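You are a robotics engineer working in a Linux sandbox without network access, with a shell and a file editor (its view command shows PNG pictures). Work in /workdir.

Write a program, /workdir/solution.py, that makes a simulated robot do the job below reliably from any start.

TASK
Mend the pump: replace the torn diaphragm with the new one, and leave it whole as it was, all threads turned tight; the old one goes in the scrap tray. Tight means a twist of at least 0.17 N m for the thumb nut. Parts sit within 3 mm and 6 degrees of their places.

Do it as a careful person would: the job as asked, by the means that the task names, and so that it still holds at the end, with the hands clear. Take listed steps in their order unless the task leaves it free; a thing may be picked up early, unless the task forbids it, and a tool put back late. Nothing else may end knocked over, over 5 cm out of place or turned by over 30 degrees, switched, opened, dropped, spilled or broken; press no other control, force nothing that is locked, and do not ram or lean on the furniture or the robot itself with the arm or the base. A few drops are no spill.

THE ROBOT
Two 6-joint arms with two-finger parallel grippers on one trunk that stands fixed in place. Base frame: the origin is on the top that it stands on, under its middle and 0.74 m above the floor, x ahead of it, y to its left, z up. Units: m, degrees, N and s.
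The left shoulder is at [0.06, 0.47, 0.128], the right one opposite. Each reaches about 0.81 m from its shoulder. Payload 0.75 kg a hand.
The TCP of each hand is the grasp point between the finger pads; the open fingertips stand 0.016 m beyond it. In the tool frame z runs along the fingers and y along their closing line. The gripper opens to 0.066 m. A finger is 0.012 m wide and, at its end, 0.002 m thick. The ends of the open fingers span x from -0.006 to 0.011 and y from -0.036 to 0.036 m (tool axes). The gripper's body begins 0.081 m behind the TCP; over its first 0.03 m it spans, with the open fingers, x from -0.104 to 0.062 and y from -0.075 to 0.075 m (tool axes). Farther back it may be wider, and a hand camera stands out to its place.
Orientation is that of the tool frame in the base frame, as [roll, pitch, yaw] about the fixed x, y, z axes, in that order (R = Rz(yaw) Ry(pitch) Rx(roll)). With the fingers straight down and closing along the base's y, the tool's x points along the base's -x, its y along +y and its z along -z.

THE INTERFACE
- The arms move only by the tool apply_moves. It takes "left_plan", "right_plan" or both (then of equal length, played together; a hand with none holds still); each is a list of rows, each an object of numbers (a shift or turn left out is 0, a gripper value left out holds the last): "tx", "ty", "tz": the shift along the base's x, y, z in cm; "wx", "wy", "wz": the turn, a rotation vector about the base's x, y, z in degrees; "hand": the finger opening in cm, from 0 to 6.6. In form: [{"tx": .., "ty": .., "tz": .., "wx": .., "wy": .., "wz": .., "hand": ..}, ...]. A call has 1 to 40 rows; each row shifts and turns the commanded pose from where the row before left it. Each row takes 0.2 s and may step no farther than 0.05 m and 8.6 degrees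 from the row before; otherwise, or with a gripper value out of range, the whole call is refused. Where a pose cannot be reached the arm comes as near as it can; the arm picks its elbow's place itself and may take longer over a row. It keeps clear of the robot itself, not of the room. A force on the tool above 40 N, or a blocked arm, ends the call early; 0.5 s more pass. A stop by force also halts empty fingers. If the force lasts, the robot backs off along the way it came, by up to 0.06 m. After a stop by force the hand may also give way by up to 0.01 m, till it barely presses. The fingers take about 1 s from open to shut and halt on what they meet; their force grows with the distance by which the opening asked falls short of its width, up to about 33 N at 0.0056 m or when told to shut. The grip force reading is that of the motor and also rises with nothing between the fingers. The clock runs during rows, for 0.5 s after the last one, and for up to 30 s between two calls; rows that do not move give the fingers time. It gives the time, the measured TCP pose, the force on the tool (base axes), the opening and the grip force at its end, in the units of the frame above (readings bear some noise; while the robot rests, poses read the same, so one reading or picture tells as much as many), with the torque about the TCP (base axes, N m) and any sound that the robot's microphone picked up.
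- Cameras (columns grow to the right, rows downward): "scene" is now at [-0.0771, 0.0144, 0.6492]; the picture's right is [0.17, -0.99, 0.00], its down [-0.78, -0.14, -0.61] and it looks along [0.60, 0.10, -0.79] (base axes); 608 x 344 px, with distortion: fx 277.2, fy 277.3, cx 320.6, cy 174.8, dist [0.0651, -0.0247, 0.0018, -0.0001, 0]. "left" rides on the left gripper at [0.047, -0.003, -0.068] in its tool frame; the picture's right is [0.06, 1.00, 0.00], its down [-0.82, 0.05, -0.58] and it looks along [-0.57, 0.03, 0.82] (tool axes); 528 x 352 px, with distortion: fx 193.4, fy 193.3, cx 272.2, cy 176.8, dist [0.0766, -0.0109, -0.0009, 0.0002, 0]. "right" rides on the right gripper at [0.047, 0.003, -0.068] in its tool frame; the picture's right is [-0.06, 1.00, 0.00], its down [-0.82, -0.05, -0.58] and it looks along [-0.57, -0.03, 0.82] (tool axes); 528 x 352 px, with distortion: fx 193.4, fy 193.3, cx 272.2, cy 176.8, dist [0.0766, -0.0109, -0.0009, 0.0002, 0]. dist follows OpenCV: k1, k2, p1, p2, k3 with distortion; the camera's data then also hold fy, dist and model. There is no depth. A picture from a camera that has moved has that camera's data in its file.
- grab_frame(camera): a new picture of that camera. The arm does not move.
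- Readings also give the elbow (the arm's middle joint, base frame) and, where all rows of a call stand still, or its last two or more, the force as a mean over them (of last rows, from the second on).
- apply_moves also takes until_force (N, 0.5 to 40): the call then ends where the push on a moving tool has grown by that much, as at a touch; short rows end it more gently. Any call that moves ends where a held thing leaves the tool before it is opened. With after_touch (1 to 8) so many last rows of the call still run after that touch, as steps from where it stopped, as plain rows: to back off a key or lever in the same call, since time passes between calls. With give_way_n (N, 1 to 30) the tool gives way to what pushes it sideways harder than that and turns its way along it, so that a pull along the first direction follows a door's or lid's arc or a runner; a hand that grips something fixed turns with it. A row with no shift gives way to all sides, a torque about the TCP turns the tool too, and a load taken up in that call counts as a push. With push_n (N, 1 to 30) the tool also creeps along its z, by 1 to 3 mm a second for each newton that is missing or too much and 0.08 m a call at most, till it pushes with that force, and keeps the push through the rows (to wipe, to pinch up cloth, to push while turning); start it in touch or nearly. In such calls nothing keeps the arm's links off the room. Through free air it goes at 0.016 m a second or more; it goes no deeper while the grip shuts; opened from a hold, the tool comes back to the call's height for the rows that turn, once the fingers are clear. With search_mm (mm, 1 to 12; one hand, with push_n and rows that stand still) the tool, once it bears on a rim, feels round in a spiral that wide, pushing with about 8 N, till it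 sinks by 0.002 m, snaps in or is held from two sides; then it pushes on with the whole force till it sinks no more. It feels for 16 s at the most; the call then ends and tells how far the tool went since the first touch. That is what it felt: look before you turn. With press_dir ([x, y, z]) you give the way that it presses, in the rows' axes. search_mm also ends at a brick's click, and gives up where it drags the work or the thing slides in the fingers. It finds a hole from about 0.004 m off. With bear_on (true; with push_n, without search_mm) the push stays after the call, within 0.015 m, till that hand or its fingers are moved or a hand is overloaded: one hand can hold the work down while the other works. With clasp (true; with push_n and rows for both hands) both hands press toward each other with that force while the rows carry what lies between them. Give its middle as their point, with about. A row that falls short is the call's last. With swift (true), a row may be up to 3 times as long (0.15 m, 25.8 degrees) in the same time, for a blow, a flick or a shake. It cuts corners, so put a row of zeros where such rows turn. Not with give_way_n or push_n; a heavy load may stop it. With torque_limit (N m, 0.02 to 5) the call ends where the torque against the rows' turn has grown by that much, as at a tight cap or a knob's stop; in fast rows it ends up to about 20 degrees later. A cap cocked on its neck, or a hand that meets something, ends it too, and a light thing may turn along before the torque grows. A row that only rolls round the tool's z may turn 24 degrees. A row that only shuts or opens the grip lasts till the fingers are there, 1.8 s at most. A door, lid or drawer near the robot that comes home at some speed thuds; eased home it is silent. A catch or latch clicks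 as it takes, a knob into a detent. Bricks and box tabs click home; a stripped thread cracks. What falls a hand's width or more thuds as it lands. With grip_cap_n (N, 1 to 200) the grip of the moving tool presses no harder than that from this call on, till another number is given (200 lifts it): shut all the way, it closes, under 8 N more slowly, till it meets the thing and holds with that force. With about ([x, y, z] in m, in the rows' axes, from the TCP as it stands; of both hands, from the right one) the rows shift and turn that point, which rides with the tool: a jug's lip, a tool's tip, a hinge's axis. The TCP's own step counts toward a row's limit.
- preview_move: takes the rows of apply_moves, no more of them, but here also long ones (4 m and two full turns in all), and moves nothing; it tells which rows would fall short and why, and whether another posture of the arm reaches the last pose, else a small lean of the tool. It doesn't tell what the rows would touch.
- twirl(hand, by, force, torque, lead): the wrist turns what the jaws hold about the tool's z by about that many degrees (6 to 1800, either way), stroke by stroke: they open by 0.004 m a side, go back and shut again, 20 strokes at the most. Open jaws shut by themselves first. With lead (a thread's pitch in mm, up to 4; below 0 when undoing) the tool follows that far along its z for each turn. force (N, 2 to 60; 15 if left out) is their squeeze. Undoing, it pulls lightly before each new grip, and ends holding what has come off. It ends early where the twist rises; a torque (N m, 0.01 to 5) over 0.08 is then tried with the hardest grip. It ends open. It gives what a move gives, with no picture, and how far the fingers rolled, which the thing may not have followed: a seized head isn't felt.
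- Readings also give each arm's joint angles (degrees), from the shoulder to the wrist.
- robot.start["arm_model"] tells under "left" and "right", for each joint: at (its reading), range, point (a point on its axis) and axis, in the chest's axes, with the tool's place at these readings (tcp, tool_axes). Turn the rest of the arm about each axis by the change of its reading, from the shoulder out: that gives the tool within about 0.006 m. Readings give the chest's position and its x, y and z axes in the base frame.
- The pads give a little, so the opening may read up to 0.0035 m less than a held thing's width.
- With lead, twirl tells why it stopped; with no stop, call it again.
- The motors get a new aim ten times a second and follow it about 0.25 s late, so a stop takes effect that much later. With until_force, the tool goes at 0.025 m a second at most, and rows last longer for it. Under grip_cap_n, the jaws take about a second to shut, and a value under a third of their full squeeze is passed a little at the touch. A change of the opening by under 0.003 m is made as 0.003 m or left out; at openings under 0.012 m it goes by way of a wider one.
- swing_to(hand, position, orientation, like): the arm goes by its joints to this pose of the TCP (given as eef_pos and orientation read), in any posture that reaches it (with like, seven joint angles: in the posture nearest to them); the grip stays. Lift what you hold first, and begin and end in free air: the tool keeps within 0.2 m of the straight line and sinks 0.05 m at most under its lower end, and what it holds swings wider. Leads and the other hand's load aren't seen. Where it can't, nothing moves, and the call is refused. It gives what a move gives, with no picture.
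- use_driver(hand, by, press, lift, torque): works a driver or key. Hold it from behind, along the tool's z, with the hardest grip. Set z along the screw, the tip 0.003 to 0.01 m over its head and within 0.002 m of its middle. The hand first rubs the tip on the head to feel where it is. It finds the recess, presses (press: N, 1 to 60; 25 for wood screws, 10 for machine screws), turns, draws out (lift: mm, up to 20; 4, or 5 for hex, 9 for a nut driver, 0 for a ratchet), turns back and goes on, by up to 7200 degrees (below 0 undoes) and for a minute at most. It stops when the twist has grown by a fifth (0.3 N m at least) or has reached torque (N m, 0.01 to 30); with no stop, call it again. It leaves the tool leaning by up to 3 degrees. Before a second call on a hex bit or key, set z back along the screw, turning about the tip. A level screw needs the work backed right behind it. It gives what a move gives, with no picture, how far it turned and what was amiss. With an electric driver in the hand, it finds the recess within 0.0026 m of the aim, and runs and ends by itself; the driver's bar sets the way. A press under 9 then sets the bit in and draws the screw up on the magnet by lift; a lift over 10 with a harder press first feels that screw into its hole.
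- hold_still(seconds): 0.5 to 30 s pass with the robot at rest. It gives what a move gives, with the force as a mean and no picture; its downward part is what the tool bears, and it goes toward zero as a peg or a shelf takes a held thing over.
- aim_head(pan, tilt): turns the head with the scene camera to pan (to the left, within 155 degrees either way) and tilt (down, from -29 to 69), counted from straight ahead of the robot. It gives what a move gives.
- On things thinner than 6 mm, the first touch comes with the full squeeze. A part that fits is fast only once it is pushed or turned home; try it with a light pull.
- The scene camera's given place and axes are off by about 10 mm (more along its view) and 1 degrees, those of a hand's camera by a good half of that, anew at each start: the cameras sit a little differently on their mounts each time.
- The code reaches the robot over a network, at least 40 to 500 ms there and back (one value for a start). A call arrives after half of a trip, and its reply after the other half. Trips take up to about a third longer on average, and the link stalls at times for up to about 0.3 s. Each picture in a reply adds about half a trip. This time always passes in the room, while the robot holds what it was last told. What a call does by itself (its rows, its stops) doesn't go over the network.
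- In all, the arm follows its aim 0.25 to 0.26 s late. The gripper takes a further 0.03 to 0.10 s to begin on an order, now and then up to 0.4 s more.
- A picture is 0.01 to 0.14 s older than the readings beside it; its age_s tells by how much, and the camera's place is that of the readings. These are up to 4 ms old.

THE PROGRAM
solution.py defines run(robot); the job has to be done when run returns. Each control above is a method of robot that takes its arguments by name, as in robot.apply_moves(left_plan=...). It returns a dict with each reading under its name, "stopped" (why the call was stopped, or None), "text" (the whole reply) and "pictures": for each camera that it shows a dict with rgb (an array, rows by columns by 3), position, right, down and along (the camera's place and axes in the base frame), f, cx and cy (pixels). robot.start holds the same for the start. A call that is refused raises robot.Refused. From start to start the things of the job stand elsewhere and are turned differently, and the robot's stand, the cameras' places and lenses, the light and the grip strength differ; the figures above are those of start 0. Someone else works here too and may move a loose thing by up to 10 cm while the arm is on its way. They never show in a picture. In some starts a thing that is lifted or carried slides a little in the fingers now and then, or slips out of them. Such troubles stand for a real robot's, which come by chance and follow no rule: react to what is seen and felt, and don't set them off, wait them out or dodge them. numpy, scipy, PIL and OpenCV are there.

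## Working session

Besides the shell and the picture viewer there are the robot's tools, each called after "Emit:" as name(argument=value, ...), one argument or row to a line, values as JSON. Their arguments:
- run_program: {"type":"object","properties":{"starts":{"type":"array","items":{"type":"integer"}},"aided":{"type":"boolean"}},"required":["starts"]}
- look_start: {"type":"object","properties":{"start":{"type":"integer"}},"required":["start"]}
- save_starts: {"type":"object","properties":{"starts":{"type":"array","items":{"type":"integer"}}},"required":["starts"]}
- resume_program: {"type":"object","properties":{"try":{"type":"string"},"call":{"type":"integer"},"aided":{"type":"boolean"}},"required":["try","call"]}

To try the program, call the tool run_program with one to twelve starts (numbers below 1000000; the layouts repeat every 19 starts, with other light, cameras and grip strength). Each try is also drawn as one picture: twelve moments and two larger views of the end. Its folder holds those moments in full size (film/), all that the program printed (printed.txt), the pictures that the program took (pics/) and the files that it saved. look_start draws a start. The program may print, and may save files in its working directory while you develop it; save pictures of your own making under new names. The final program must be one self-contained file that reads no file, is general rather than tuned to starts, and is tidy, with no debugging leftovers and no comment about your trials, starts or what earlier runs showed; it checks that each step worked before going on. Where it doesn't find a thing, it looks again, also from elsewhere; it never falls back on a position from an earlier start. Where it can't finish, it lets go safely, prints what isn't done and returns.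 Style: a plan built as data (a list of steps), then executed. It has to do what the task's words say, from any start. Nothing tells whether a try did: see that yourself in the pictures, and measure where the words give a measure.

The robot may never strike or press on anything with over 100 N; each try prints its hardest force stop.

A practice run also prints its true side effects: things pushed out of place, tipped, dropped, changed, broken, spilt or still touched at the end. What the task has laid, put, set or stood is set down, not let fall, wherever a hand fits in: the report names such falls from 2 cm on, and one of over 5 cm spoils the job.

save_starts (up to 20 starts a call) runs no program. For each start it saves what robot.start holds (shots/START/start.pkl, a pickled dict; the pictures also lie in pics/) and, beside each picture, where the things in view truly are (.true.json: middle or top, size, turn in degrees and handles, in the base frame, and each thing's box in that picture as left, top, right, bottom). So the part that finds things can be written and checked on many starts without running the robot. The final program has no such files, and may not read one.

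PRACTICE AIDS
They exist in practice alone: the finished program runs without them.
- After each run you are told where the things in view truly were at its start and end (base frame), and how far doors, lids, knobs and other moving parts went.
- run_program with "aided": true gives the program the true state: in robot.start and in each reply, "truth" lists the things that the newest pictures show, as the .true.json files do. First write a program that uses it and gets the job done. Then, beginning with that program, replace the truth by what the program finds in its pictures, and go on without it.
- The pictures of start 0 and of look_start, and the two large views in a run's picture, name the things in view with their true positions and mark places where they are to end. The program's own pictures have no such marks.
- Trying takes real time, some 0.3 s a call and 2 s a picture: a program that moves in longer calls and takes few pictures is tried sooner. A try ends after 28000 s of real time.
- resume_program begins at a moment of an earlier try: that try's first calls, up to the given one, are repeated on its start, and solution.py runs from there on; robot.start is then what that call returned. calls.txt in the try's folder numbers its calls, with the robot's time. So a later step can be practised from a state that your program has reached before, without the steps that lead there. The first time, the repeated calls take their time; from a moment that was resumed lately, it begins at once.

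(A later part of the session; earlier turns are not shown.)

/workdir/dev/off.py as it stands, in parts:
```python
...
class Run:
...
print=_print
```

Emit:
run_program(
  starts=[212,213,214,215,216,217,218,219,220,221,222,223],
  aided=true,
)

```text
start 212: the program ran to its end; ended at 1368 s after 852 calls; force stops 0; side effects: none; picture: runs/043_start212/film.png
truly, at the start (base frame, m): new diaphragm middle [0.104, 0.146, 0.006], turned 156.0 degrees; valve head middle [0.131, 0.046, 0.124], turned -135.0 degrees; thumb nut middle [0.131, 0.072, 0.146], turned -135.0 degrees; thumb nut middle [0.131, 0.02, 0.146], turned -135.0 degrees; torn diaphragm middle [0.131, 0.046, 0.104], turned -135.0 degrees; mend scrap top [0.084, -0.127, 0.004], turned -164.0 degrees; repair leaflet middle [0.441, 0.163, 0.133], turned -149.0 degrees
truly, at the end (base frame, m): new diaphragm middle [0.131, 0.046, 0.104], turned 45.0 degrees; valve head middle [0.131, 0.046, 0.124], turned -135.0 degrees; thumb nut middle [0.131, 0.072, 0.147], turned -147.0 degrees; thumb nut middle [0.131, 0.02, 0.147], turned 112.0 degrees; torn diaphragm middle [0.089, -0.127, 0.01], turned -164.0 degrees; mend scrap top [0.084, -0.127, 0.004], turned -164.0 degrees; repair leaflet middle [0.441, 0.163, 0.133], turned -149.0 degrees
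[342] put the torn diaphragm in the scrap tray: the torn diaphragm slipped out of the fingers
[818] The first nut is tight at 0.26 N m.
[850] The second nut is tight at 0.27 N m.
[852] The pump is mended.
calls 852 real 999 s {'aim_head': 8, 'grab_frame': 60, 'swing_to': 3, 'apply_moves': 882} cpu 43

start 213: the simulator could not run this start; take another

start 214: the program ran to its end; ended at 1274 s after 747 calls; force stops 0; side effects: none; picture: runs/043_start214/film.png
truly, at the start (base frame, m): new diaphragm middle [0.061, 0.242, 0.006], turned -70.0 degrees; valve head middle [0.131, 0.046, 0.124], turned -135.0 degrees; thumb nut middle [0.131, 0.072, 0.146], turned -135.0 degrees; thumb nut middle [0.131, 0.02, 0.146], turned -135.0 degrees; torn diaphragm middle [0.131, 0.046, 0.104], turned -135.0 degrees; mend scrap top [0.06, -0.184, 0.004], turned -103.0 degrees; repair leaflet middle [0.432, 0.177, 0.133], turned -137.0 degrees
truly, at the end (base frame, m): new diaphragm middle [0.13, 0.046, 0.104], turned -135.0 degrees; valve head middle [0.131, 0.047, 0.124], turned -135.0 degrees; thumb nut middle [0.131, 0.072, 0.146], turned -127.0 degrees; thumb nut middle [0.131, 0.02, 0.146], turned 130.0 degrees; torn diaphragm middle [0.062, -0.186, 0.01], turned 75.0 degrees; mend scrap top [0.06, -0.183, 0.004], turned -103.0 degrees; repair leaflet middle [0.432, 0.177, 0.133], turned -137.0 degrees
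[711] The first nut is tight at 0.27 N m.
[746] The second nut is tight at 0.27 N m.
[747] The pump is mended.
calls 747 real 928 s {'aim_head': 8, 'grab_frame': 54, 'swing_to': 4, 'apply_moves': 820} cpu 39

start 215: the program ran to its end; ended at 1180 s after 695 calls; force stops 0; side effects: none; picture: runs/043_start215/film.png
truly, at the start (base frame, m): new diaphragm middle [0.114, -0.035, 0.006], turned 14.0 degrees; valve head middle [0.152, 0.095, 0.124], turned 45.0 degrees; thumb nut middle [0.152, 0.069, 0.146], turned 45.0 degrees; thumb nut middle [0.152, 0.122, 0.146], turned 45.0 degrees; torn diaphragm middle [0.152, 0.095, 0.104], turned 45.0 degrees; mend scrap top [0.263, 0.371, 0.004], turned 71.0 degrees; scrap tray middle [0.263, 0.371, 0.015], turned 71.0 degrees
truly, at the end (base frame, m): new diaphragm middle [0.153, 0.096, 0.104], turned 45.0 degrees; valve head middle [0.152, 0.096, 0.124], turned 45.0 degrees; thumb nut middle [0.152, 0.069, 0.147], turned -12.0 degrees; thumb nut middle [0.152, 0.122, 0.147], turned 17.0 degrees; torn diaphragm middle [0.265, 0.37, 0.01], turned 70.0 degrees; mend scrap top [0.263, 0.371, 0.004], turned 71.0 degrees; scrap tray middle [0.263, 0.371, 0.015], turned 71.0 degrees
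[189] take the second nut off: the second nut slipped out of the fingers
[670] The first nut is tight at 0.25 N m.
[694] The second nut is tight at 0.29 N m.
[695] The pump is mended.
calls 695 real 854 s {'aim_head': 8, 'grab_frame': 47, 'swing_to': 4, 'apply_moves': 768} cpu 25

start 216: the program ran to its end; ended at 1432 s after 831 calls; force stops 0; side effects: none; picture: runs/043_start216/film.png
truly, at the start (base frame, m): new diaphragm middle [0.295, -0.285, 0.006], turned 62.0 degrees; valve head middle [0.09, -0.075, 0.124], turned 90.0 degrees; thumb nut middle [0.109, -0.093, 0.146], turned 90.0 degrees; thumb nut middle [0.072, -0.056, 0.146], turned 90.0 degrees; torn diaphragm middle [0.09, -0.075, 0.104], turned 90.0 degrees; mend scrap top [0.13, 0.137, 0.004], turned 78.0 degrees
truly, at the end (base frame, m): new diaphragm middle [0.089, -0.074, 0.104], turned 90.0 degrees; valve head middle [0.09, -0.074, 0.124], turned 90.0 degrees; thumb nut middle [0.109, -0.094, 0.147], turned -16.0 degrees; thumb nut middle [0.072, -0.057, 0.147], turned 5.0 degrees; torn diaphragm middle [0.136, 0.137, 0.01], turned 79.0 degrees; mend scrap top [0.13, 0.137, 0.004], turned 78.0 degrees
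[341] put the torn diaphragm in the scrap tray: the torn diaphragm does not lie as it did
[790] The first nut is tight at 0.28 N m.
[830] The second nut is tight at 0.25 N m.
[831] The pump is mended.
calls 831 real 1008 s {'aim_head': 8, 'grab_frame': 60, 'swing_to': 4, 'apply_moves': 905} cpu 28

start 217: the program ran to its end; ended at 1331 s after 764 calls; force stops 0; side effects: none; picture: runs/043_start217/film.png
truly, at the start (base frame, m): new diaphragm middle [0.004, 0.13, 0.006], turned -78.0 degrees; valve head middle [0.131, 0.046, 0.124], turned -135.0 degrees; thumb nut middle [0.131, 0.072, 0.146], turned -135.0 degrees; thumb nut middle [0.131, 0.02, 0.146], turned -135.0 degrees; torn diaphragm middle [0.131, 0.046, 0.104], turned -135.0 degrees; mend scrap top [0.051, -0.17, 0.004], turned -160.0 degrees; repair leaflet middle [0.509, 0.125, 0.133], turned -118.0 degrees
truly, at the end (base frame, m): new diaphragm middle [0.13, 0.046, 0.104], turned 45.0 degrees; valve head middle [0.131, 0.045, 0.124], turned -135.0 degrees; thumb nut middle [0.131, 0.072, 0.147], turned 111.0 degrees; thumb nut middle [0.131, 0.02, 0.147], turned 45.0 degrees; torn diaphragm middle [0.059, -0.175, 0.01], turned 21.0 degrees; mend scrap top [0.051, -0.17, 0.004], turned -160.0 degrees
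[483] put the first nut on and run it down: the first nut slipped out of the fingers
[736] The first nut is tight at 0.28 N m.
[762] The second nut is tight at 0.27 N m.
[764] The pump is mended.
calls 764 real 925 s {'aim_head': 8, 'grab_frame': 54, 'swing_to': 4, 'apply_moves': 832} cpu 27

start 218: the program ran to its end; ended at 1282 s after 735 calls; force stops 0; side effects: none; picture: runs/043_start218/film.png
truly, at the start (base frame, m): new diaphragm middle [0.234, 0.174, 0.006], turned -29.0 degrees; valve head middle [0.152, 0.095, 0.124], turned 45.0 degrees; thumb nut middle [0.152, 0.069, 0.146], turned 45.0 degrees; thumb nut middle [0.152, 0.122, 0.146], turned 45.0 degrees; torn diaphragm middle [0.152, 0.095, 0.104], turned 45.0 degrees; mend scrap top [0.303, 0.307, 0.004], turned 30.0 degrees; scrap tray middle [0.303, 0.307, 0.015], turned 30.0 degrees
truly, at the end (base frame, m): new diaphragm middle [0.153, 0.095, 0.104], turned -135.0 degrees; valve head middle [0.152, 0.095, 0.124], turned 45.0 degrees; thumb nut middle [0.152, 0.069, 0.147], turned -58.0 degrees; thumb nut middle [0.152, 0.122, 0.147], turned -73.0 degrees; torn diaphragm middle [0.305, 0.305, 0.01], turned 120.0 degrees; mend scrap top [0.304, 0.307, 0.004], turned 30.0 degrees; scrap tray middle [0.304, 0.307, 0.015], turned 30.0 degrees
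[699] The first nut is tight at 0.27 N m.
[734] The second nut is tight at 0.30 N m.
[735] The pump is mended.
calls 735 real 902 s {'aim_head': 10, 'grab_frame': 60, 'swing_to': 4, 'apply_moves': 802} cpu 25

start 219: the program ran to its end; ended at 1529 s after 769 calls; force stops 0; side effects: none; picture: runs/043_start219/film.png
truly, at the start (base frame, m): new diaphragm middle [0.192, -0.14, 0.006], turned -63.0 degrees; valve head middle [0.152, 0.095, 0.124], turned 45.0 degrees; thumb nut middle [0.152, 0.069, 0.146], turned 45.0 degrees; thumb nut middle [0.152, 0.122, 0.146], turned 45.0 degrees; torn diaphragm middle [0.152, 0.095, 0.104], turned 45.0 degrees; mend scrap top [0.351, 0.267, 0.004], turned 18.0 degrees; scrap tray middle [0.351, 0.267, 0.015], turned 18.0 degrees
truly, at the end (base frame, m): new diaphragm middle [0.153, 0.095, 0.104], turned -135.0 degrees; valve head middle [0.152, 0.096, 0.124], turned 45.0 degrees; thumb nut middle [0.152, 0.069, 0.147], turned -53.0 degrees; thumb nut middle [0.152, 0.122, 0.147], turned 4.0 degrees; torn diaphragm middle [0.352, 0.267, 0.01], turned 18.0 degrees; mend scrap top [0.351, 0.267, 0.004], turned 18.0 degrees; scrap tray middle [0.351, 0.267, 0.015], turned 18.0 degrees
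[325] fit the new diaphragm: the new diaphragm does not lie as it did
[735] The first nut is tight at 0.32 N m.
[767] The second nut is tight at 0.25 N m.
[769] The pump is mended.
calls 769 real 1076 s {'aim_head': 9, 'grab_frame': 71, 'swing_to': 4, 'apply_moves': 960} cpu 28

start 220: the program ran to its end; ended at 1400 s after 677 calls; force stops 0; side effects: none; picture: runs/043_start220/film.png
truly, at the start (base frame, m): new diaphragm middle [0.08, -0.207, 0.006], turned -69.0 degrees; valve head middle [0.117, 0.06, 0.124], turned 45.0 degrees; thumb nut middle [0.117, 0.034, 0.146], turned 45.0 degrees; thumb nut middle [0.117, 0.086, 0.146], turned 45.0 degrees; torn diaphragm middle [0.117, 0.06, 0.104], turned 45.0 degrees; mend scrap top [0.322, 0.09, 0.004], turned 34.0 degrees; scrap tray middle [0.322, 0.09, 0.015], turned 34.0 degrees
truly, at the end (base frame, m): new diaphragm middle [0.116, 0.06, 0.104], turned -135.0 degrees; valve head middle [0.116, 0.06, 0.124], turned 45.0 degrees; thumb nut middle [0.117, 0.034, 0.147], turned -73.0 degrees; thumb nut middle [0.117, 0.086, 0.147], turned -47.0 degrees; torn diaphragm middle [0.319, 0.091, 0.01], turned 35.0 degrees; mend scrap top [0.322, 0.09, 0.004], turned 34.0 degrees
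[114] take the first nut off: the first nut slipped out of the fingers
[654] The first nut is tight at 0.25 N m.
[676] The second nut is tight at 0.28 N m.
[677] The pump is mended.
calls 677 real 976 s {'aim_head': 9, 'grab_frame': 67, 'swing_to': 6, 'apply_moves': 866} cpu 28

start 221: the program ran to its end; ended at 1237 s after 755 calls; force stops 0; side effects: none; picture: runs/043_start221/film.png
truly, at the start (base frame, m): new diaphragm middle [0.1, -0.087, 0.006], turned 55.0 degrees; valve head middle [0.117, 0.06, 0.124], turned 45.0 degrees; thumb nut middle [0.117, 0.034, 0.146], turned 45.0 degrees; thumb nut middle [0.117, 0.086, 0.146], turned 45.0 degrees; torn diaphragm middle [0.117, 0.06, 0.104], turned 45.0 degrees; mend scrap top [0.354, 0.168, 0.004], turned 22.0 degrees; scrap tray middle [0.354, 0.168, 0.015], turned 22.0 degrees
truly, at the end (base frame, m): new diaphragm middle [0.116, 0.061, 0.104], turned 45.0 degrees; valve head middle [0.117, 0.06, 0.124], turned 45.0 degrees; thumb nut middle [0.117, 0.034, 0.147], turned -177.0 degrees; thumb nut middle [0.117, 0.086, 0.147], turned -58.0 degrees; torn diaphragm middle [0.354, 0.168, 0.01], turned 22.0 degrees; mend scrap top [0.354, 0.168, 0.004], turned 22.0 degrees
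[123] take the first nut off: the first nut slipped out of the fingers
[418] put the head back: the head does not lie as it did
[729] The first nut is tight at 0.28 N m.
[754] The second nut is tight at 0.30 N m.
[755] The pump is mended.
calls 755 real 868 s {'aim_head': 8, 'grab_frame': 51, 'swing_to': 3, 'apply_moves': 779} cpu 25

start 222: the program ran to its end; ended at 1155 s after 722 calls; force stops 0; side effects: none; picture: runs/043_start222/film.png
truly, at the start (base frame, m): new diaphragm middle [0.121, -0.243, 0.006], turned -147.0 degrees; valve head middle [0.117, 0.06, 0.124], turned 45.0 degrees; thumb nut middle [0.117, 0.034, 0.146], turned 45.0 degrees; thumb nut middle [0.117, 0.086, 0.146], turned 45.0 degrees; torn diaphragm middle [0.117, 0.06, 0.104], turned 45.0 degrees; mend scrap top [0.191, 0.243, 0.004], turned 50.0 degrees; scrap tray middle [0.191, 0.243, 0.015], turned 50.0 degrees
truly, at the end (base frame, m): new diaphragm middle [0.117, 0.06, 0.104], turned -135.0 degrees; valve head middle [0.117, 0.06, 0.124], turned 45.0 degrees; thumb nut middle [0.117, 0.034, 0.147], turned -35.0 degrees; thumb nut middle [0.117, 0.086, 0.147], turned -32.0 degrees; torn diaphragm middle [0.19, 0.242, 0.01], turned 52.0 degrees; mend scrap top [0.191, 0.243, 0.004], turned 50.0 degrees; scrap tray middle [0.191, 0.243, 0.015], turned 50.0 degrees
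[693] The first nut is tight at 0.26 N m.
[720] The second nut is tight at 0.28 N m.
[722] The pump is mended.
calls 722 real 824 s {'aim_head': 8, 'grab_frame': 52, 'swing_to': 3, 'apply_moves': 735} cpu 24

start 223: the program ran to its end; ended at 1144 s after 696 calls; force stops 0; side effects: none; picture: runs/043_start223/film.png
truly, at the start (base frame, m): new diaphragm middle [0.194, 0.287, 0.006], turned 51.0 degrees; valve head middle [0.131, 0.046, 0.124], turned -135.0 degrees; thumb nut middle [0.131, 0.072, 0.146], turned -135.0 degrees; thumb nut middle [0.131, 0.02, 0.146], turned -135.0 degrees; torn diaphragm middle [0.131, 0.046, 0.104], turned -135.0 degrees; mend scrap top [0.046, -0.192, 0.004], turned -158.0 degrees; repair leaflet middle [0.435, 0.112, 0.133], turned -139.0 degrees
truly, at the end (base frame, m): new diaphragm middle [0.131, 0.046, 0.104], turned 45.0 degrees; valve head middle [0.131, 0.045, 0.124], turned -135.0 degrees; thumb nut middle [0.131, 0.072, 0.147], turned -160.0 degrees; thumb nut middle [0.131, 0.02, 0.147], turned 97.0 degrees; torn diaphragm middle [0.049, -0.189, 0.01], turned 24.0 degrees; mend scrap top [0.046, -0.192, 0.004], turned -158.0 degrees
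[670] The first nut is tight at 0.28 N m.
[695] The second nut is tight at 0.25 N m.
[696] The pump is mended.
calls 696 real 835 s {'aim_head': 8, 'grab_frame': 50, 'swing_to': 3, 'apply_moves': 738} cpu 33
```

Emit:
run_program(
  starts=[224,225,226,227,228,229,231,232,251,270,289,308],
  aided=true,
)

```text
start 224: the program ran to its end; ended at 1050 s after 636 calls; force stops 0; side effects: none; picture: runs/044_start224/film.png
truly, at the start (base frame, m): new diaphragm middle [0.112, -0.061, 0.006], turned -49.0 degrees; valve head middle [0.117, 0.06, 0.124], turned 45.0 degrees; thumb nut middle [0.117, 0.034, 0.146], turned 45.0 degrees; thumb nut middle [0.117, 0.086, 0.146], turned 45.0 degrees; torn diaphragm middle [0.117, 0.06, 0.104], turned 45.0 degrees; mend scrap top [0.363, 0.161, 0.004], turned 41.0 degrees; scrap tray middle [0.363, 0.161, 0.015], turned 41.0 degrees
truly, at the end (base frame, m): new diaphragm middle [0.117, 0.061, 0.104], turned -135.0 degrees; valve head middle [0.117, 0.06, 0.124], turned 45.0 degrees; thumb nut middle [0.117, 0.034, 0.147], turned -40.0 degrees; thumb nut middle [0.117, 0.086, 0.147], turned -53.0 degrees; torn diaphragm middle [0.364, 0.161, 0.01], turned 43.0 degrees; mend scrap top [0.363, 0.161, 0.004], turned 41.0 degrees
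[611] The first nut is tight at 0.25 N m.
[634] The second nut is tight at 0.28 N m.
[636] The pump is mended.
calls 636 real 866 s {'aim_head': 9, 'grab_frame': 52, 'swing_to': 4, 'apply_moves': 775} cpu 23

start 225: the program ran to its end; ended at 1176 s after 696 calls; force stops 0; side effects: none; picture: runs/044_start225/film.png
truly, at the start (base frame, m): new diaphragm middle [0.276, -0.174, 0.006], turned 122.0 degrees; valve head middle [0.09, -0.075, 0.124], turned 90.0 degrees; thumb nut middle [0.108, -0.094, 0.146], turned 90.0 degrees; thumb nut middle [0.071, -0.057, 0.146], turned 90.0 degrees; torn diaphragm middle [0.09, -0.075, 0.104], turned 90.0 degrees; mend scrap top [0.136, 0.101, 0.004], turned 91.0 degrees
truly, at the end (base frame, m): new diaphragm middle [0.09, -0.075, 0.104], turned 90.0 degrees; valve head middle [0.09, -0.075, 0.124], turned 90.0 degrees; thumb nut middle [0.108, -0.094, 0.147], turned -60.0 degrees; thumb nut middle [0.071, -0.057, 0.147], turned -24.0 degrees; torn diaphragm middle [0.145, 0.108, 0.01], turned -89.0 degrees; mend scrap top [0.136, 0.101, 0.004], turned 91.0 degrees
[534] put the second nut on and run it down: the second nut slipped out of the fingers
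[666] The first nut is tight at 0.28 N m.
[695] The second nut is tight at 0.25 N m.
[696] The pump is mended.
calls 696 real 944 s {'aim_head': 9, 'grab_frame': 59, 'swing_to': 4, 'apply_moves': 835} cpu 28

start 226: the program ran to its end; ended at 1180 s after 679 calls; force stops 0; side effects: none; picture: runs/044_start226/film.png
truly, at the start (base frame, m): new diaphragm middle [0.159, -0.031, 0.006], turned -47.0 degrees; valve head middle [0.36, -0.075, 0.124], turned -90.0 degrees; thumb nut middle [0.341, -0.057, 0.146], turned -90.0 degrees; thumb nut middle [0.378, -0.094, 0.146], turned -90.0 degrees; torn diaphragm middle [0.36, -0.075, 0.104], turned -90.0 degrees; mend scrap top [0.254, -0.308, 0.004], turned -110.0 degrees; scrap tray middle [0.254, -0.308, 0.015], turned -110.0 degrees; spare switch box middle [0.51, 0.693, 0.016], turned -92.0 degrees; spare switch box middle [0.51, 0.759, 0.016], turned -86.0 degrees; spare switch box middle [0.598, 0.759, 0.016], turned -94.0 degrees
truly, at the end (base frame, m): new diaphragm middle [0.359, -0.076, 0.104], turned -90.0 degrees; valve head middle [0.36, -0.075, 0.124], turned -90.0 degrees; thumb nut middle [0.342, -0.057, 0.147], turned -172.0 degrees; thumb nut middle [0.378, -0.094, 0.147], turned -151.0 degrees; torn diaphragm middle [0.255, -0.307, 0.01], turned -20.0 degrees; mend scrap top [0.254, -0.308, 0.004], turned -110.0 degrees; scrap tray middle [0.254, -0.308, 0.015], turned -110.0 degrees; spare switch box middle [0.51, 0.693, 0.016], turned -92.0 degrees
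[517] put the second nut on and run it down: the second nut does not lie as it did
[651] The first nut is tight at 0.28 N m.
[678] The second nut is tight at 0.25 N m.
[679] The pump is mended.
calls 679 real 951 s {'aim_head': 9, 'grab_frame': 66, 'swing_to': 4, 'apply_moves': 840} cpu 24

start 227: the program ran to its end; ended at 1312 s after 746 calls; force stops 0; side effects: none; picture: runs/044_start227/film.png
truly, at the start (base frame, m): new diaphragm middle [0.233, -0.119, 0.006], turned -122.0 degrees; valve head middle [0.117, 0.06, 0.124], turned 45.0 degrees; thumb nut middle [0.117, 0.034, 0.146], turned 45.0 degrees; thumb nut middle [0.117, 0.086, 0.146], turned 45.0 degrees; torn diaphragm middle [0.117, 0.06, 0.104], turned 45.0 degrees; mend scrap top [0.383, 0.136, 0.004], turned 68.0 degrees; scrap tray middle [0.383, 0.136, 0.015], turned 68.0 degrees
truly, at the end (base frame, m): new diaphragm middle [0.117, 0.059, 0.104], turned -135.0 degrees; valve head middle [0.117, 0.06, 0.124], turned 45.0 degrees; thumb nut middle [0.117, 0.034, 0.147], turned -36.0 degrees; thumb nut middle [0.117, 0.086, 0.147], turned -37.0 degrees; torn diaphragm middle [0.384, 0.136, 0.01], turned 67.0 degrees; mend scrap top [0.383, 0.136, 0.004], turned 68.0 degrees
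[398] fit the new diaphragm: the new diaphragm does not go down to its seat
[716] The first nut is tight at 0.25 N m.
[744] The second nut is tight at 0.26 N m.
[746] The pump is mended.
calls 746 real 1064 s {'aim_head': 10, 'grab_frame': 76, 'swing_to': 5, 'apply_moves': 945} cpu 24

start 228: the program ran to its end; ended at 1245 s after 669 calls; force stops 0; side effects: none; picture: runs/044_start228/film.png
truly, at the start (base frame, m): new diaphragm middle [0.237, -0.078, 0.006], turned 163.0 degrees; valve head middle [0.152, 0.095, 0.124], turned 45.0 degrees; thumb nut middle [0.152, 0.069, 0.146], turned 45.0 degrees; thumb nut middle [0.152, 0.122, 0.146], turned 45.0 degrees; torn diaphragm middle [0.152, 0.095, 0.104], turned 45.0 degrees; mend scrap top [0.401, 0.158, 0.004], turned 76.0 degrees; scrap tray middle [0.401, 0.158, 0.015], turned 76.0 degrees
truly, at the end (base frame, m): new diaphragm middle [0.152, 0.095, 0.104], turned 45.0 degrees; valve head middle [0.152, 0.095, 0.124], turned 45.0 degrees; thumb nut middle [0.152, 0.069, 0.147], turned -17.0 degrees; thumb nut middle [0.152, 0.122, 0.147], turned -67.0 degrees; torn diaphragm middle [0.402, 0.157, 0.01], turned 75.0 degrees; mend scrap top [0.401, 0.158, 0.004], turned 76.0 degrees
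[285] fit the new diaphragm: the new diaphragm does not lie as it did
[303] fit the new diaphragm: the new diaphragm slipped out of the fingers
[648] The first nut is tight at 0.25 N m.
[668] The second nut is tight at 0.26 N m.
[669] The pump is mended.
calls 669 real 1003 s {'aim_head': 10, 'grab_frame': 67, 'swing_to': 4, 'apply_moves': 893} cpu 23

start 229: the program ran to its end; ended at 1241 s after 693 calls; force stops 0; side effects: none; picture: runs/044_start229/film.png
truly, at the start (base frame, m): new diaphragm middle [0.266, -0.128, 0.006], turned -29.0 degrees; valve head middle [0.152, 0.095, 0.124], turned 45.0 degrees; thumb nut middle [0.152, 0.069, 0.146], turned 45.0 degrees; thumb nut middle [0.152, 0.122, 0.146], turned 45.0 degrees; torn diaphragm middle [0.152, 0.095, 0.104], turned 45.0 degrees; mend scrap top [0.18, 0.277, 0.004], turned 15.0 degrees; scrap tray middle [0.18, 0.277, 0.015], turned 15.0 degrees
truly, at the end (base frame, m): new diaphragm middle [0.152, 0.095, 0.104], turned -135.0 degrees; valve head middle [0.152, 0.095, 0.124], turned 45.0 degrees; thumb nut middle [0.152, 0.069, 0.147], turned -18.0 degrees; thumb nut middle [0.152, 0.122, 0.147], turned -54.0 degrees; torn diaphragm middle [0.179, 0.276, 0.01], turned 16.0 degrees; mend scrap top [0.18, 0.277, 0.004], turned 15.0 degrees; scrap tray middle [0.18, 0.277, 0.015], turned 15.0 degrees
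[310] fit the new diaphragm: the new diaphragm does not lie as it did
[667] The first nut is tight at 0.25 N m.
[691] The second nut is tight at 0.25 N m.
[693] The pump is mended.
calls 693 real 980 s {'aim_head': 10, 'grab_frame': 62, 'swing_to': 4, 'apply_moves': 877} cpu 23

start 231: the program ran to its end; ended at 1169 s after 727 calls; force stops 0; side effects: none; picture: runs/044_start231/film.png
truly, at the start (base frame, m): new diaphragm middle [0.104, 0.146, 0.006], turned 156.0 degrees; valve head middle [0.131, 0.046, 0.124], turned -135.0 degrees; thumb nut middle [0.131, 0.072, 0.146], turned -135.0 degrees; thumb nut middle [0.131, 0.02, 0.146], turned -135.0 degrees; torn diaphragm middle [0.131, 0.046, 0.104], turned -135.0 degrees; mend scrap top [0.084, -0.127, 0.004], turned -164.0 degrees; repair leaflet middle [0.441, 0.163, 0.133], turned -149.0 degrees
truly, at the end (base frame, m): new diaphragm middle [0.131, 0.045, 0.104], turned 45.0 degrees; valve head middle [0.131, 0.046, 0.124], turned -135.0 degrees; thumb nut middle [0.131, 0.072, 0.147], turned 85.0 degrees; thumb nut middle [0.131, 0.02, 0.147], turned 127.0 degrees; torn diaphragm middle [0.091, -0.133, 0.01], turned -164.0 degrees; mend scrap top [0.084, -0.127, 0.004], turned -164.0 degrees; repair leaflet middle [0.441, 0.163, 0.133], turned -149.0 degrees
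[686] The first nut is tight at 0.25 N m.
[725] The second nut is tight at 0.27 N m.
[727] The pump is mended.
calls 727 real 977 s {'aim_head': 9, 'grab_frame': 54, 'swing_to': 3, 'apply_moves': 867} cpu 38

start 232: the program ran to its end; ended at 1507 s after 846 calls; force stops 0; side effects: none; picture: runs/044_start232/film.png
truly, at the start (base frame, m): new diaphragm middle [0.432, -0.063, 0.006], turned 51.0 degrees; valve head middle [0.187, -0.131, 0.124], turned 135.0 degrees; thumb nut middle [0.214, -0.131, 0.146], turned 135.0 degrees; thumb nut middle [0.161, -0.131, 0.146], turned 135.0 degrees; torn diaphragm middle [0.187, -0.131, 0.104], turned 135.0 degrees; mend scrap top [0.138, 0.117, 0.004], turned 171.0 degrees; repair leaflet middle [0.378, -0.469, 0.133], turned 134.0 degrees
truly, at the end (base frame, m): new diaphragm middle [0.187, -0.131, 0.104], turned 135.0 degrees; valve head middle [0.187, -0.131, 0.124], turned 135.0 degrees; thumb nut middle [0.214, -0.131, 0.147], turned 50.0 degrees; thumb nut middle [0.161, -0.131, 0.147], turned -175.0 degrees; torn diaphragm middle [0.137, 0.119, 0.01], turned 170.0 degrees; mend scrap top [0.138, 0.117, 0.004], turned 171.0 degrees; repair leaflet middle [0.378, -0.469, 0.133], turned 134.0 degrees
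[206] take the second nut off: the second nut slipped out of the fingers
[362] put the torn diaphragm in the scrap tray: the torn diaphragm slipped out of the fingers
[415] fit the new diaphragm: there is no way to the chosen place
[804] The first nut is tight at 0.28 N m.
[844] The second nut is tight at 0.26 N m.
[846] The pump is mended.
calls 846 real 1370 s {'aim_head': 9, 'grab_frame': 63, 'swing_to': 4, 'apply_moves': 1047} cpu 206

start 251: the program ran to its end; ended at 1355 s after 766 calls; force stops 0; side effects: none; picture: runs/044_start251/film.png
truly, at the start (base frame, m): new diaphragm middle [0.432, -0.063, 0.006], turned 51.0 degrees; valve head middle [0.187, -0.131, 0.124], turned 135.0 degrees; thumb nut middle [0.214, -0.131, 0.146], turned 135.0 degrees; thumb nut middle [0.161, -0.131, 0.146], turned 135.0 degrees; torn diaphragm middle [0.187, -0.131, 0.104], turned 135.0 degrees; mend scrap top [0.138, 0.117, 0.004], turned 171.0 degrees; repair leaflet middle [0.377, -0.473, 0.133], turned 135.0 degrees
truly, at the end (base frame, m): new diaphragm middle [0.188, -0.13, 0.104], turned -45.0 degrees; valve head middle [0.187, -0.131, 0.124], turned 135.0 degrees; thumb nut middle [0.214, -0.131, 0.147], turned 97.0 degrees; thumb nut middle [0.161, -0.131, 0.147], turned 22.0 degrees; torn diaphragm middle [0.139, 0.117, 0.01], turned -99.0 degrees; mend scrap top [0.138, 0.117, 0.004], turned 171.0 degrees; repair leaflet middle [0.377, -0.473, 0.133], turned 135.0 degrees
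[304] put the torn diaphragm in the scrap tray: the torn diaphragm does not lie as it did
[735] The first nut is tight at 0.26 N m.
[764] The second nut is tight at 0.26 N m.
[766] The pump is mended.
calls 766 real 1152 s {'aim_head': 10, 'grab_frame': 62, 'swing_to': 4, 'apply_moves': 950} cpu 114

start 270: the simulator could not run this start; take another

start 289: the program ran to its end; ended at 1520 s after 851 calls; force stops 0; side effects: none; picture: runs/044_start289/film.png
truly, at the start (base frame, m): new diaphragm middle [0.432, -0.063, 0.006], turned 51.0 degrees; valve head middle [0.187, -0.131, 0.124], turned 135.0 degrees; thumb nut middle [0.214, -0.131, 0.146], turned 135.0 degrees; thumb nut middle [0.161, -0.131, 0.146], turned 135.0 degrees; torn diaphragm middle [0.187, -0.131, 0.104], turned 135.0 degrees; mend scrap top [0.138, 0.117, 0.004], turned 171.0 degrees; repair leaflet middle [0.377, -0.473, 0.133], turned 135.0 degrees
truly, at the end (base frame, m): new diaphragm middle [0.187, -0.13, 0.104], turned -45.0 degrees; valve head middle [0.188, -0.13, 0.124], turned 135.0 degrees; thumb nut middle [0.214, -0.131, 0.147], turned 59.0 degrees; thumb nut middle [0.161, -0.131, 0.147], turned 34.0 degrees; torn diaphragm middle [0.138, 0.116, 0.01], turned -100.0 degrees; mend scrap top [0.138, 0.117, 0.004], turned 171.0 degrees; repair leaflet middle [0.377, -0.473, 0.133], turned 135.0 degrees
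[321] put the torn diaphragm in the scrap tray: the torn diaphragm does not lie between the fingers
[405] fit the new diaphragm: the fingers met something on the way down
[824] The first nut is tight at 0.25 N m.
[849] The second nut is tight at 0.28 N m.
[851] The pump is mended.
calls 851 real 1303 s {'aim_head': 10, 'grab_frame': 69, 'swing_to': 4, 'apply_moves': 1051} cpu 133

start 308: the program ran to its end; ended at 1644 s after 816 calls; force stops 0; side effects: none; picture: runs/044_start308/film.png
truly, at the start (base frame, m): new diaphragm middle [0.432, -0.063, 0.006], turned 51.0 degrees; valve head middle [0.187, -0.131, 0.124], turned 135.0 degrees; thumb nut middle [0.214, -0.131, 0.146], turned 135.0 degrees; thumb nut middle [0.161, -0.131, 0.146], turned 135.0 degrees; torn diaphragm middle [0.187, -0.131, 0.104], turned 135.0 degrees; mend scrap top [0.138, 0.117, 0.004], turned 171.0 degrees; repair leaflet middle [0.377, -0.473, 0.133], turned 135.0 degrees
truly, at the end (base frame, m): new diaphragm middle [0.187, -0.131, 0.104], turned 135.0 degrees; valve head middle [0.187, -0.131, 0.124], turned 135.0 degrees; thumb nut middle [0.214, -0.131, 0.147], turned 96.0 degrees; thumb nut middle [0.161, -0.131, 0.147], turned 23.0 degrees; torn diaphragm middle [0.138, 0.12, 0.01], turned 171.0 degrees; mend scrap top [0.138, 0.117, 0.004], turned 171.0 degrees; repair leaflet middle [0.377, -0.473, 0.133], turned 135.0 degrees
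[334] fit the new diaphragm: the fingers met something on the way down
[361] fit the new diaphragm: the new diaphragm slipped out of the fingers
[456] fit the new diaphragm: the new diaphragm does not go down to its seat
[788] The first nut is tight at 0.25 N m.
[814] The second nut is tight at 0.27 N m.
[816] The pump is mended.
calls 816 real 1434 s {'aim_head': 10, 'grab_frame': 88, 'swing_to': 5, 'apply_moves': 1141} cpu 153
```

```bash
cd /workdir; for x in "289 385 420" "308 315 348"; do set -- $x; echo == $1; awk -v a=$2 -v b=$3 '$1>=a && $1<=b' runs/044_start$1/trace.txt | grep -v "fit#\|search" | cut -c1-170; done; cd dev; python - <<'E'
from off import *
for run,a,b in (('044_start289',399,405),('044_start308',328,334)):
    r=Run(run)
    for i in range(a-1,b):
        n,k,rep=r.L[i]
        if n=='apply_moves': print(run[-3:],i+1,'dz %.1f'%(sum(x['tz'] for x in k['right_plan'])*10),np.array(rep['right_eef_pos'])*1e3,rep['right_force'],[(t['name'][:6],t['centre'],t['yaw']) for t in rep.get('truth') or [] if 'new' in t['name'] or 'leaf' in t['name']])
E
```

```text
== 289
 386     track torn diaphragm [140.8 118.2   3.6] y81.0 l0.0 [2.39, 0.04]
 386     covered red 0.000
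 386 STEP fit the new diaphragm
 386 > fit new diaphragm
 386 > fetch new diaphragm right
 386 > take_up new diaphragm right
 386 > sight right new diaphragm
 386     route left [array([298., 465., 336.])]
 387     route right [array([ 363., -185.,  260.]), array([ 363., -185.,  219.])]
 390     track new diaphragm [430.8 -58.6  -0. ] y52.2 l0.0 [0.31, 0.08]
 390 > sight left new diaphragm
 390     route right [array([ 362., -185.,  260.]), array([ 299., -476.,  335.])]
 392     route left [array([357.,  62., 222.])]
 394     track new diaphragm [435.6 -59.2  -0.5] y51.9 l0.0 [0.26, 0.06]
 394     route left [array([430., -58.,  66.])]
 397     track new diaphragm [435.7 -59.1  -0.3] y52.1 l0.0 [0.53, 0.07]
 403     settle [-0.3  0.4  0.4  0.1  0.1  0.2]
 405     lower [ 2.7 -3.  13.8 -0.9 -0.8 -0.1] F[ 0.7 -2.3  0.9]
 405 !! fit the new diaphragm: the fingers met something on the way down
 405 > recover
 407 > fit new diaphragm
 407 > fetch new diaphragm right
 407 > take_up new diaphragm right
 407 > sight right new diaphragm
 407     route left [array([298., 465., 336.])]
 408     route right [array([ 281., -267.,  330.]), array([ 369., -186.,  219.])]
 411     track new diaphragm [430.8 -58.3   0. ] y51.8 l0.0 [0.52, 0.05]
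 411 > sight left new diaphragm
 411     route right [array([ 282., -268.,  330.]), array([ 299., -476.,  335.])]
 413     route left [array([357.,  62., 222.])]
 415     track new diaphragm [436.  -59.6  -0.5] y51.8 l0.0 [0.59, 0.08]
 415     route left [array([431., -58.,  66.])]
 418     track new diaphragm [435.9 -58.9  -0.2] y52.2 l0.0 [0.7, 0.07]
== 308
 319     lower [-0.3  0.  12.8  0.   0.  -0.1] F[-0.1 -0.5 10.7]
 322     track torn diaphragm [140.9 122.9   3.9] y171.1 l0.0 [2.25, 0.07]
 322     covered red 0.000
 322 STEP fit the new diaphragm
 322 > fit new diaphragm
 322 > fetch new diaphragm right
 322 > take_up new diaphragm right
 322 > sight right new diaphragm
 322     route left [array([299., 465., 336.])]
 323     route right [array([ 363., -187.,  219.])]
 325     track new diaphragm [430.9 -58.3   0.2] y52.1 l0.0 [0.21, 0.09]
 325     route right [array([ 362., -191.,  217.]), array([174., -75., 289.]), array([141.,  76., 143.]), array([426., -56.,  65.])]
 331     track new diaphragm [431.3 -57.3  -0. ] y52.0 l0.0 [0.87, 0.08]
 333     settle [-0.1 -1.   0.   0.2 -0.   0.1]
 334     lower [ 2.2  1.7 22.4  0.8 -0.6  0. ] F[-3.  -6.3  0.3]
 334 !! fit the new diaphragm: the fingers met something on the way down
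 334 > recover
 336 > fit new diaphragm
 336 > fetch new diaphragm right
 336 > take_up new diaphragm right
 336 > sight right new diaphragm
 336     route right [array([111.,  88.,  99.]), array([199., -78., 219.]), array([ 363., -186.,  219.])]
 340     track new diaphragm [431.8 -57.5   0.2] y51.9 l0.0 [0.22, 0.09]
 340     route right [array([ 296., -129.,  216.]), array([174., -72., 289.]), array([141.,  77., 143.]), array([427., -55.,  66.])]
 346     track new diaphragm [431.4 -57.3   0.2] y52.0 l0.0 [0.93, 0.12]
 348     settle [-0.2  0.3 -0.4  0.3 -0.1  0.1]Traceback (most recent call last):
  File "<stdin>", line 6, in <module>
KeyError: 'right_plan'
```

```bash
cd /workdir && cat build.sh && wc -l src/*.py && grep -n "def lower\|def descend" -A70 src/e_arm.py | head -200
```

```text
#!/bin/bash
# build.sh [final]  -> solution.py
cd /workdir; cat src/[a-h]_*.py > dev/pump.py
if [ "$1" = final ]; then cp dev/pump.py solution.py; else cat dev/pump.py dev/tail.py $1 > solution.py; fi
python -m py_compile solution.py
  123 src/a_geometry.py
  125 src/b_search.py
  170 src/c_edges.py
  191 src/d_parts.py
  378 src/e_arm.py
  112 src/f_room.py
  709 src/g_job.py
   52 src/h_plan.py
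 1860 total
278:    def lower(self, pose, push=9):
279-        """Go straight down in steps, shorter where the arm is stiff. Returns how far above a pose it came to bear."""
280-        aim = height = self.pose[2, 3] - pose[2, 3]
281-        idle, step = max(self.lift, 0), min(0.008 * self.reach_to(pose), 0.0035)
282-        while height > 0.0015 and height - aim < 2 * step and self.lift < idle + push:
283-            aim = max(aim - step, 0) if aim > 0.0015 else aim - 0.002
284-            self.move(shifted(pose, UP * aim), 0.02, free=False)
285-            height, idle = self.pose[2, 3] - pose[2, 3], min(idle, max(self.lift, 0))
286-        return height
287-
288-    def fingers(self, opening, force=None):
289-        """Set the fingers, with the joints eased first so that the hand neither presses nor creeps."""
290-        self.take_command()
291-        self.way = np.zeros(6)
292-        self.play([self.joints + self.friction.lead(0)] * 4, opening, 2, **({"grip_cap_n": force} if force else {}))
293-
294-    def roll(self, by, **options):
295-        """Turn the last joint's command alone, by degrees anticlockwise from above."""
296-        self.take_command()
297-        goal = self.command + np.eye(6)[5] * np.radians(by) * self.chain.anticlockwise
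298-        return self.play(np.linspace(self.command, goal, int(abs(by) / 23) + 2)[1:], **options)
299-
300-    @property
301-    def rolled(self):
302-        return np.degrees(self.joints[5]) * self.chain.anticlockwise
303-
304-    def find_fingers(self, picture):
305-        """Learn how the camera sits against the fingers; each picture that fails lowers the demand on the next."""
306-        if self.finger_quality and not self.load:
307-            fit = self.observe(View(picture), None, fingers_shape(self.gap), self.finger_quality,
308-                               tries=24, reach=24, enough=2)
309-            self.finger_quality = None if fit else self.finger_quality - 0.04
310-
311-    def look(self):
312-        """A picture from the hand, with the fingers masked."""
313-        picture = self.robot.grab_frame(camera=self.side)["pictures"][self.side]
314-        self.find_fingers(picture)
315-        mount = self.calibration.mount()
316-        view = View(picture, self.pose @ mount)
317-        for side, edge in ((-1, 0), (1, view.width)):
318-            tip, far_tip, root, ridge_tip, ridge = view.project(carry(inv(mount), finger_corners(self.gap, side)))
319-            root = far_tip + (root - far_tip) * (view.height - far_tip[1]) / (root[1] - far_tip[1])
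320-            knee = ridge_tip + (ridge - ridge_tip) * 35 / max(ridge[1] - ridge_tip[1], 12)
321-            corners = [ridge_tip, tip, far_tip, root, (edge, view.height), (edge, knee[1] - 8), knee]
322-            cv2.fillPoly(view.mask, [np.rint(corners).astype(np.int32)], 1)
323-        view.mask = cv2.dilate(view.mask, np.ones((7, 7), np.uint8))
324-        return view
325-
326-    def covers(self):
327-        """What the hand holds, as it stands before the camera."""
328-        return [(self.load.kind.shape, inv(self.calibration.mount()) @ self.grip)] if self.load else []
329-
330-    def observe(self, view, slot, shape, least=0.6, **options):
331-        """Fit a shape where the calibration expects it, and learn from a good fit."""
332-        fit = measure(view, shape, *self.calibration.predict(slot, self.joints), self.covers(), **options)
333-        if fit.quality < least:
334-            return None
335-        self.calibration.update(slot, self.joints, fit)
336-        return fit
337-
338-    def hold(self, thing, pose):
339-        """Note that the pads have shut on a thing at this pose, which centres it and turns it square."""
340-        kind, grip = thing.kind, inv(self.pose) @ pose
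341-        pitch = np.degrees(np.arctan2(grip[0, 2], grip[2, 2]))
342-        yaw = 180 * (pitch > 0) if kind is NUT else 90 * round(yaw_of(pitched(-pitch) @ grip) / 90)
343-        self.grip = frame(carry(grip, UP * kind.middle) * (1, 0, 1)) @ pitched(pitch) @ upright(-UP * kind.middle, yaw)
344-        self.load, self.grip_seen = thing, True
345-        thing.place()
346-
347-    def see_grip(self, view):
348-        """Measure how the load sits in the fingers, where it may have slid or swung. Returns by how much it has."""
```

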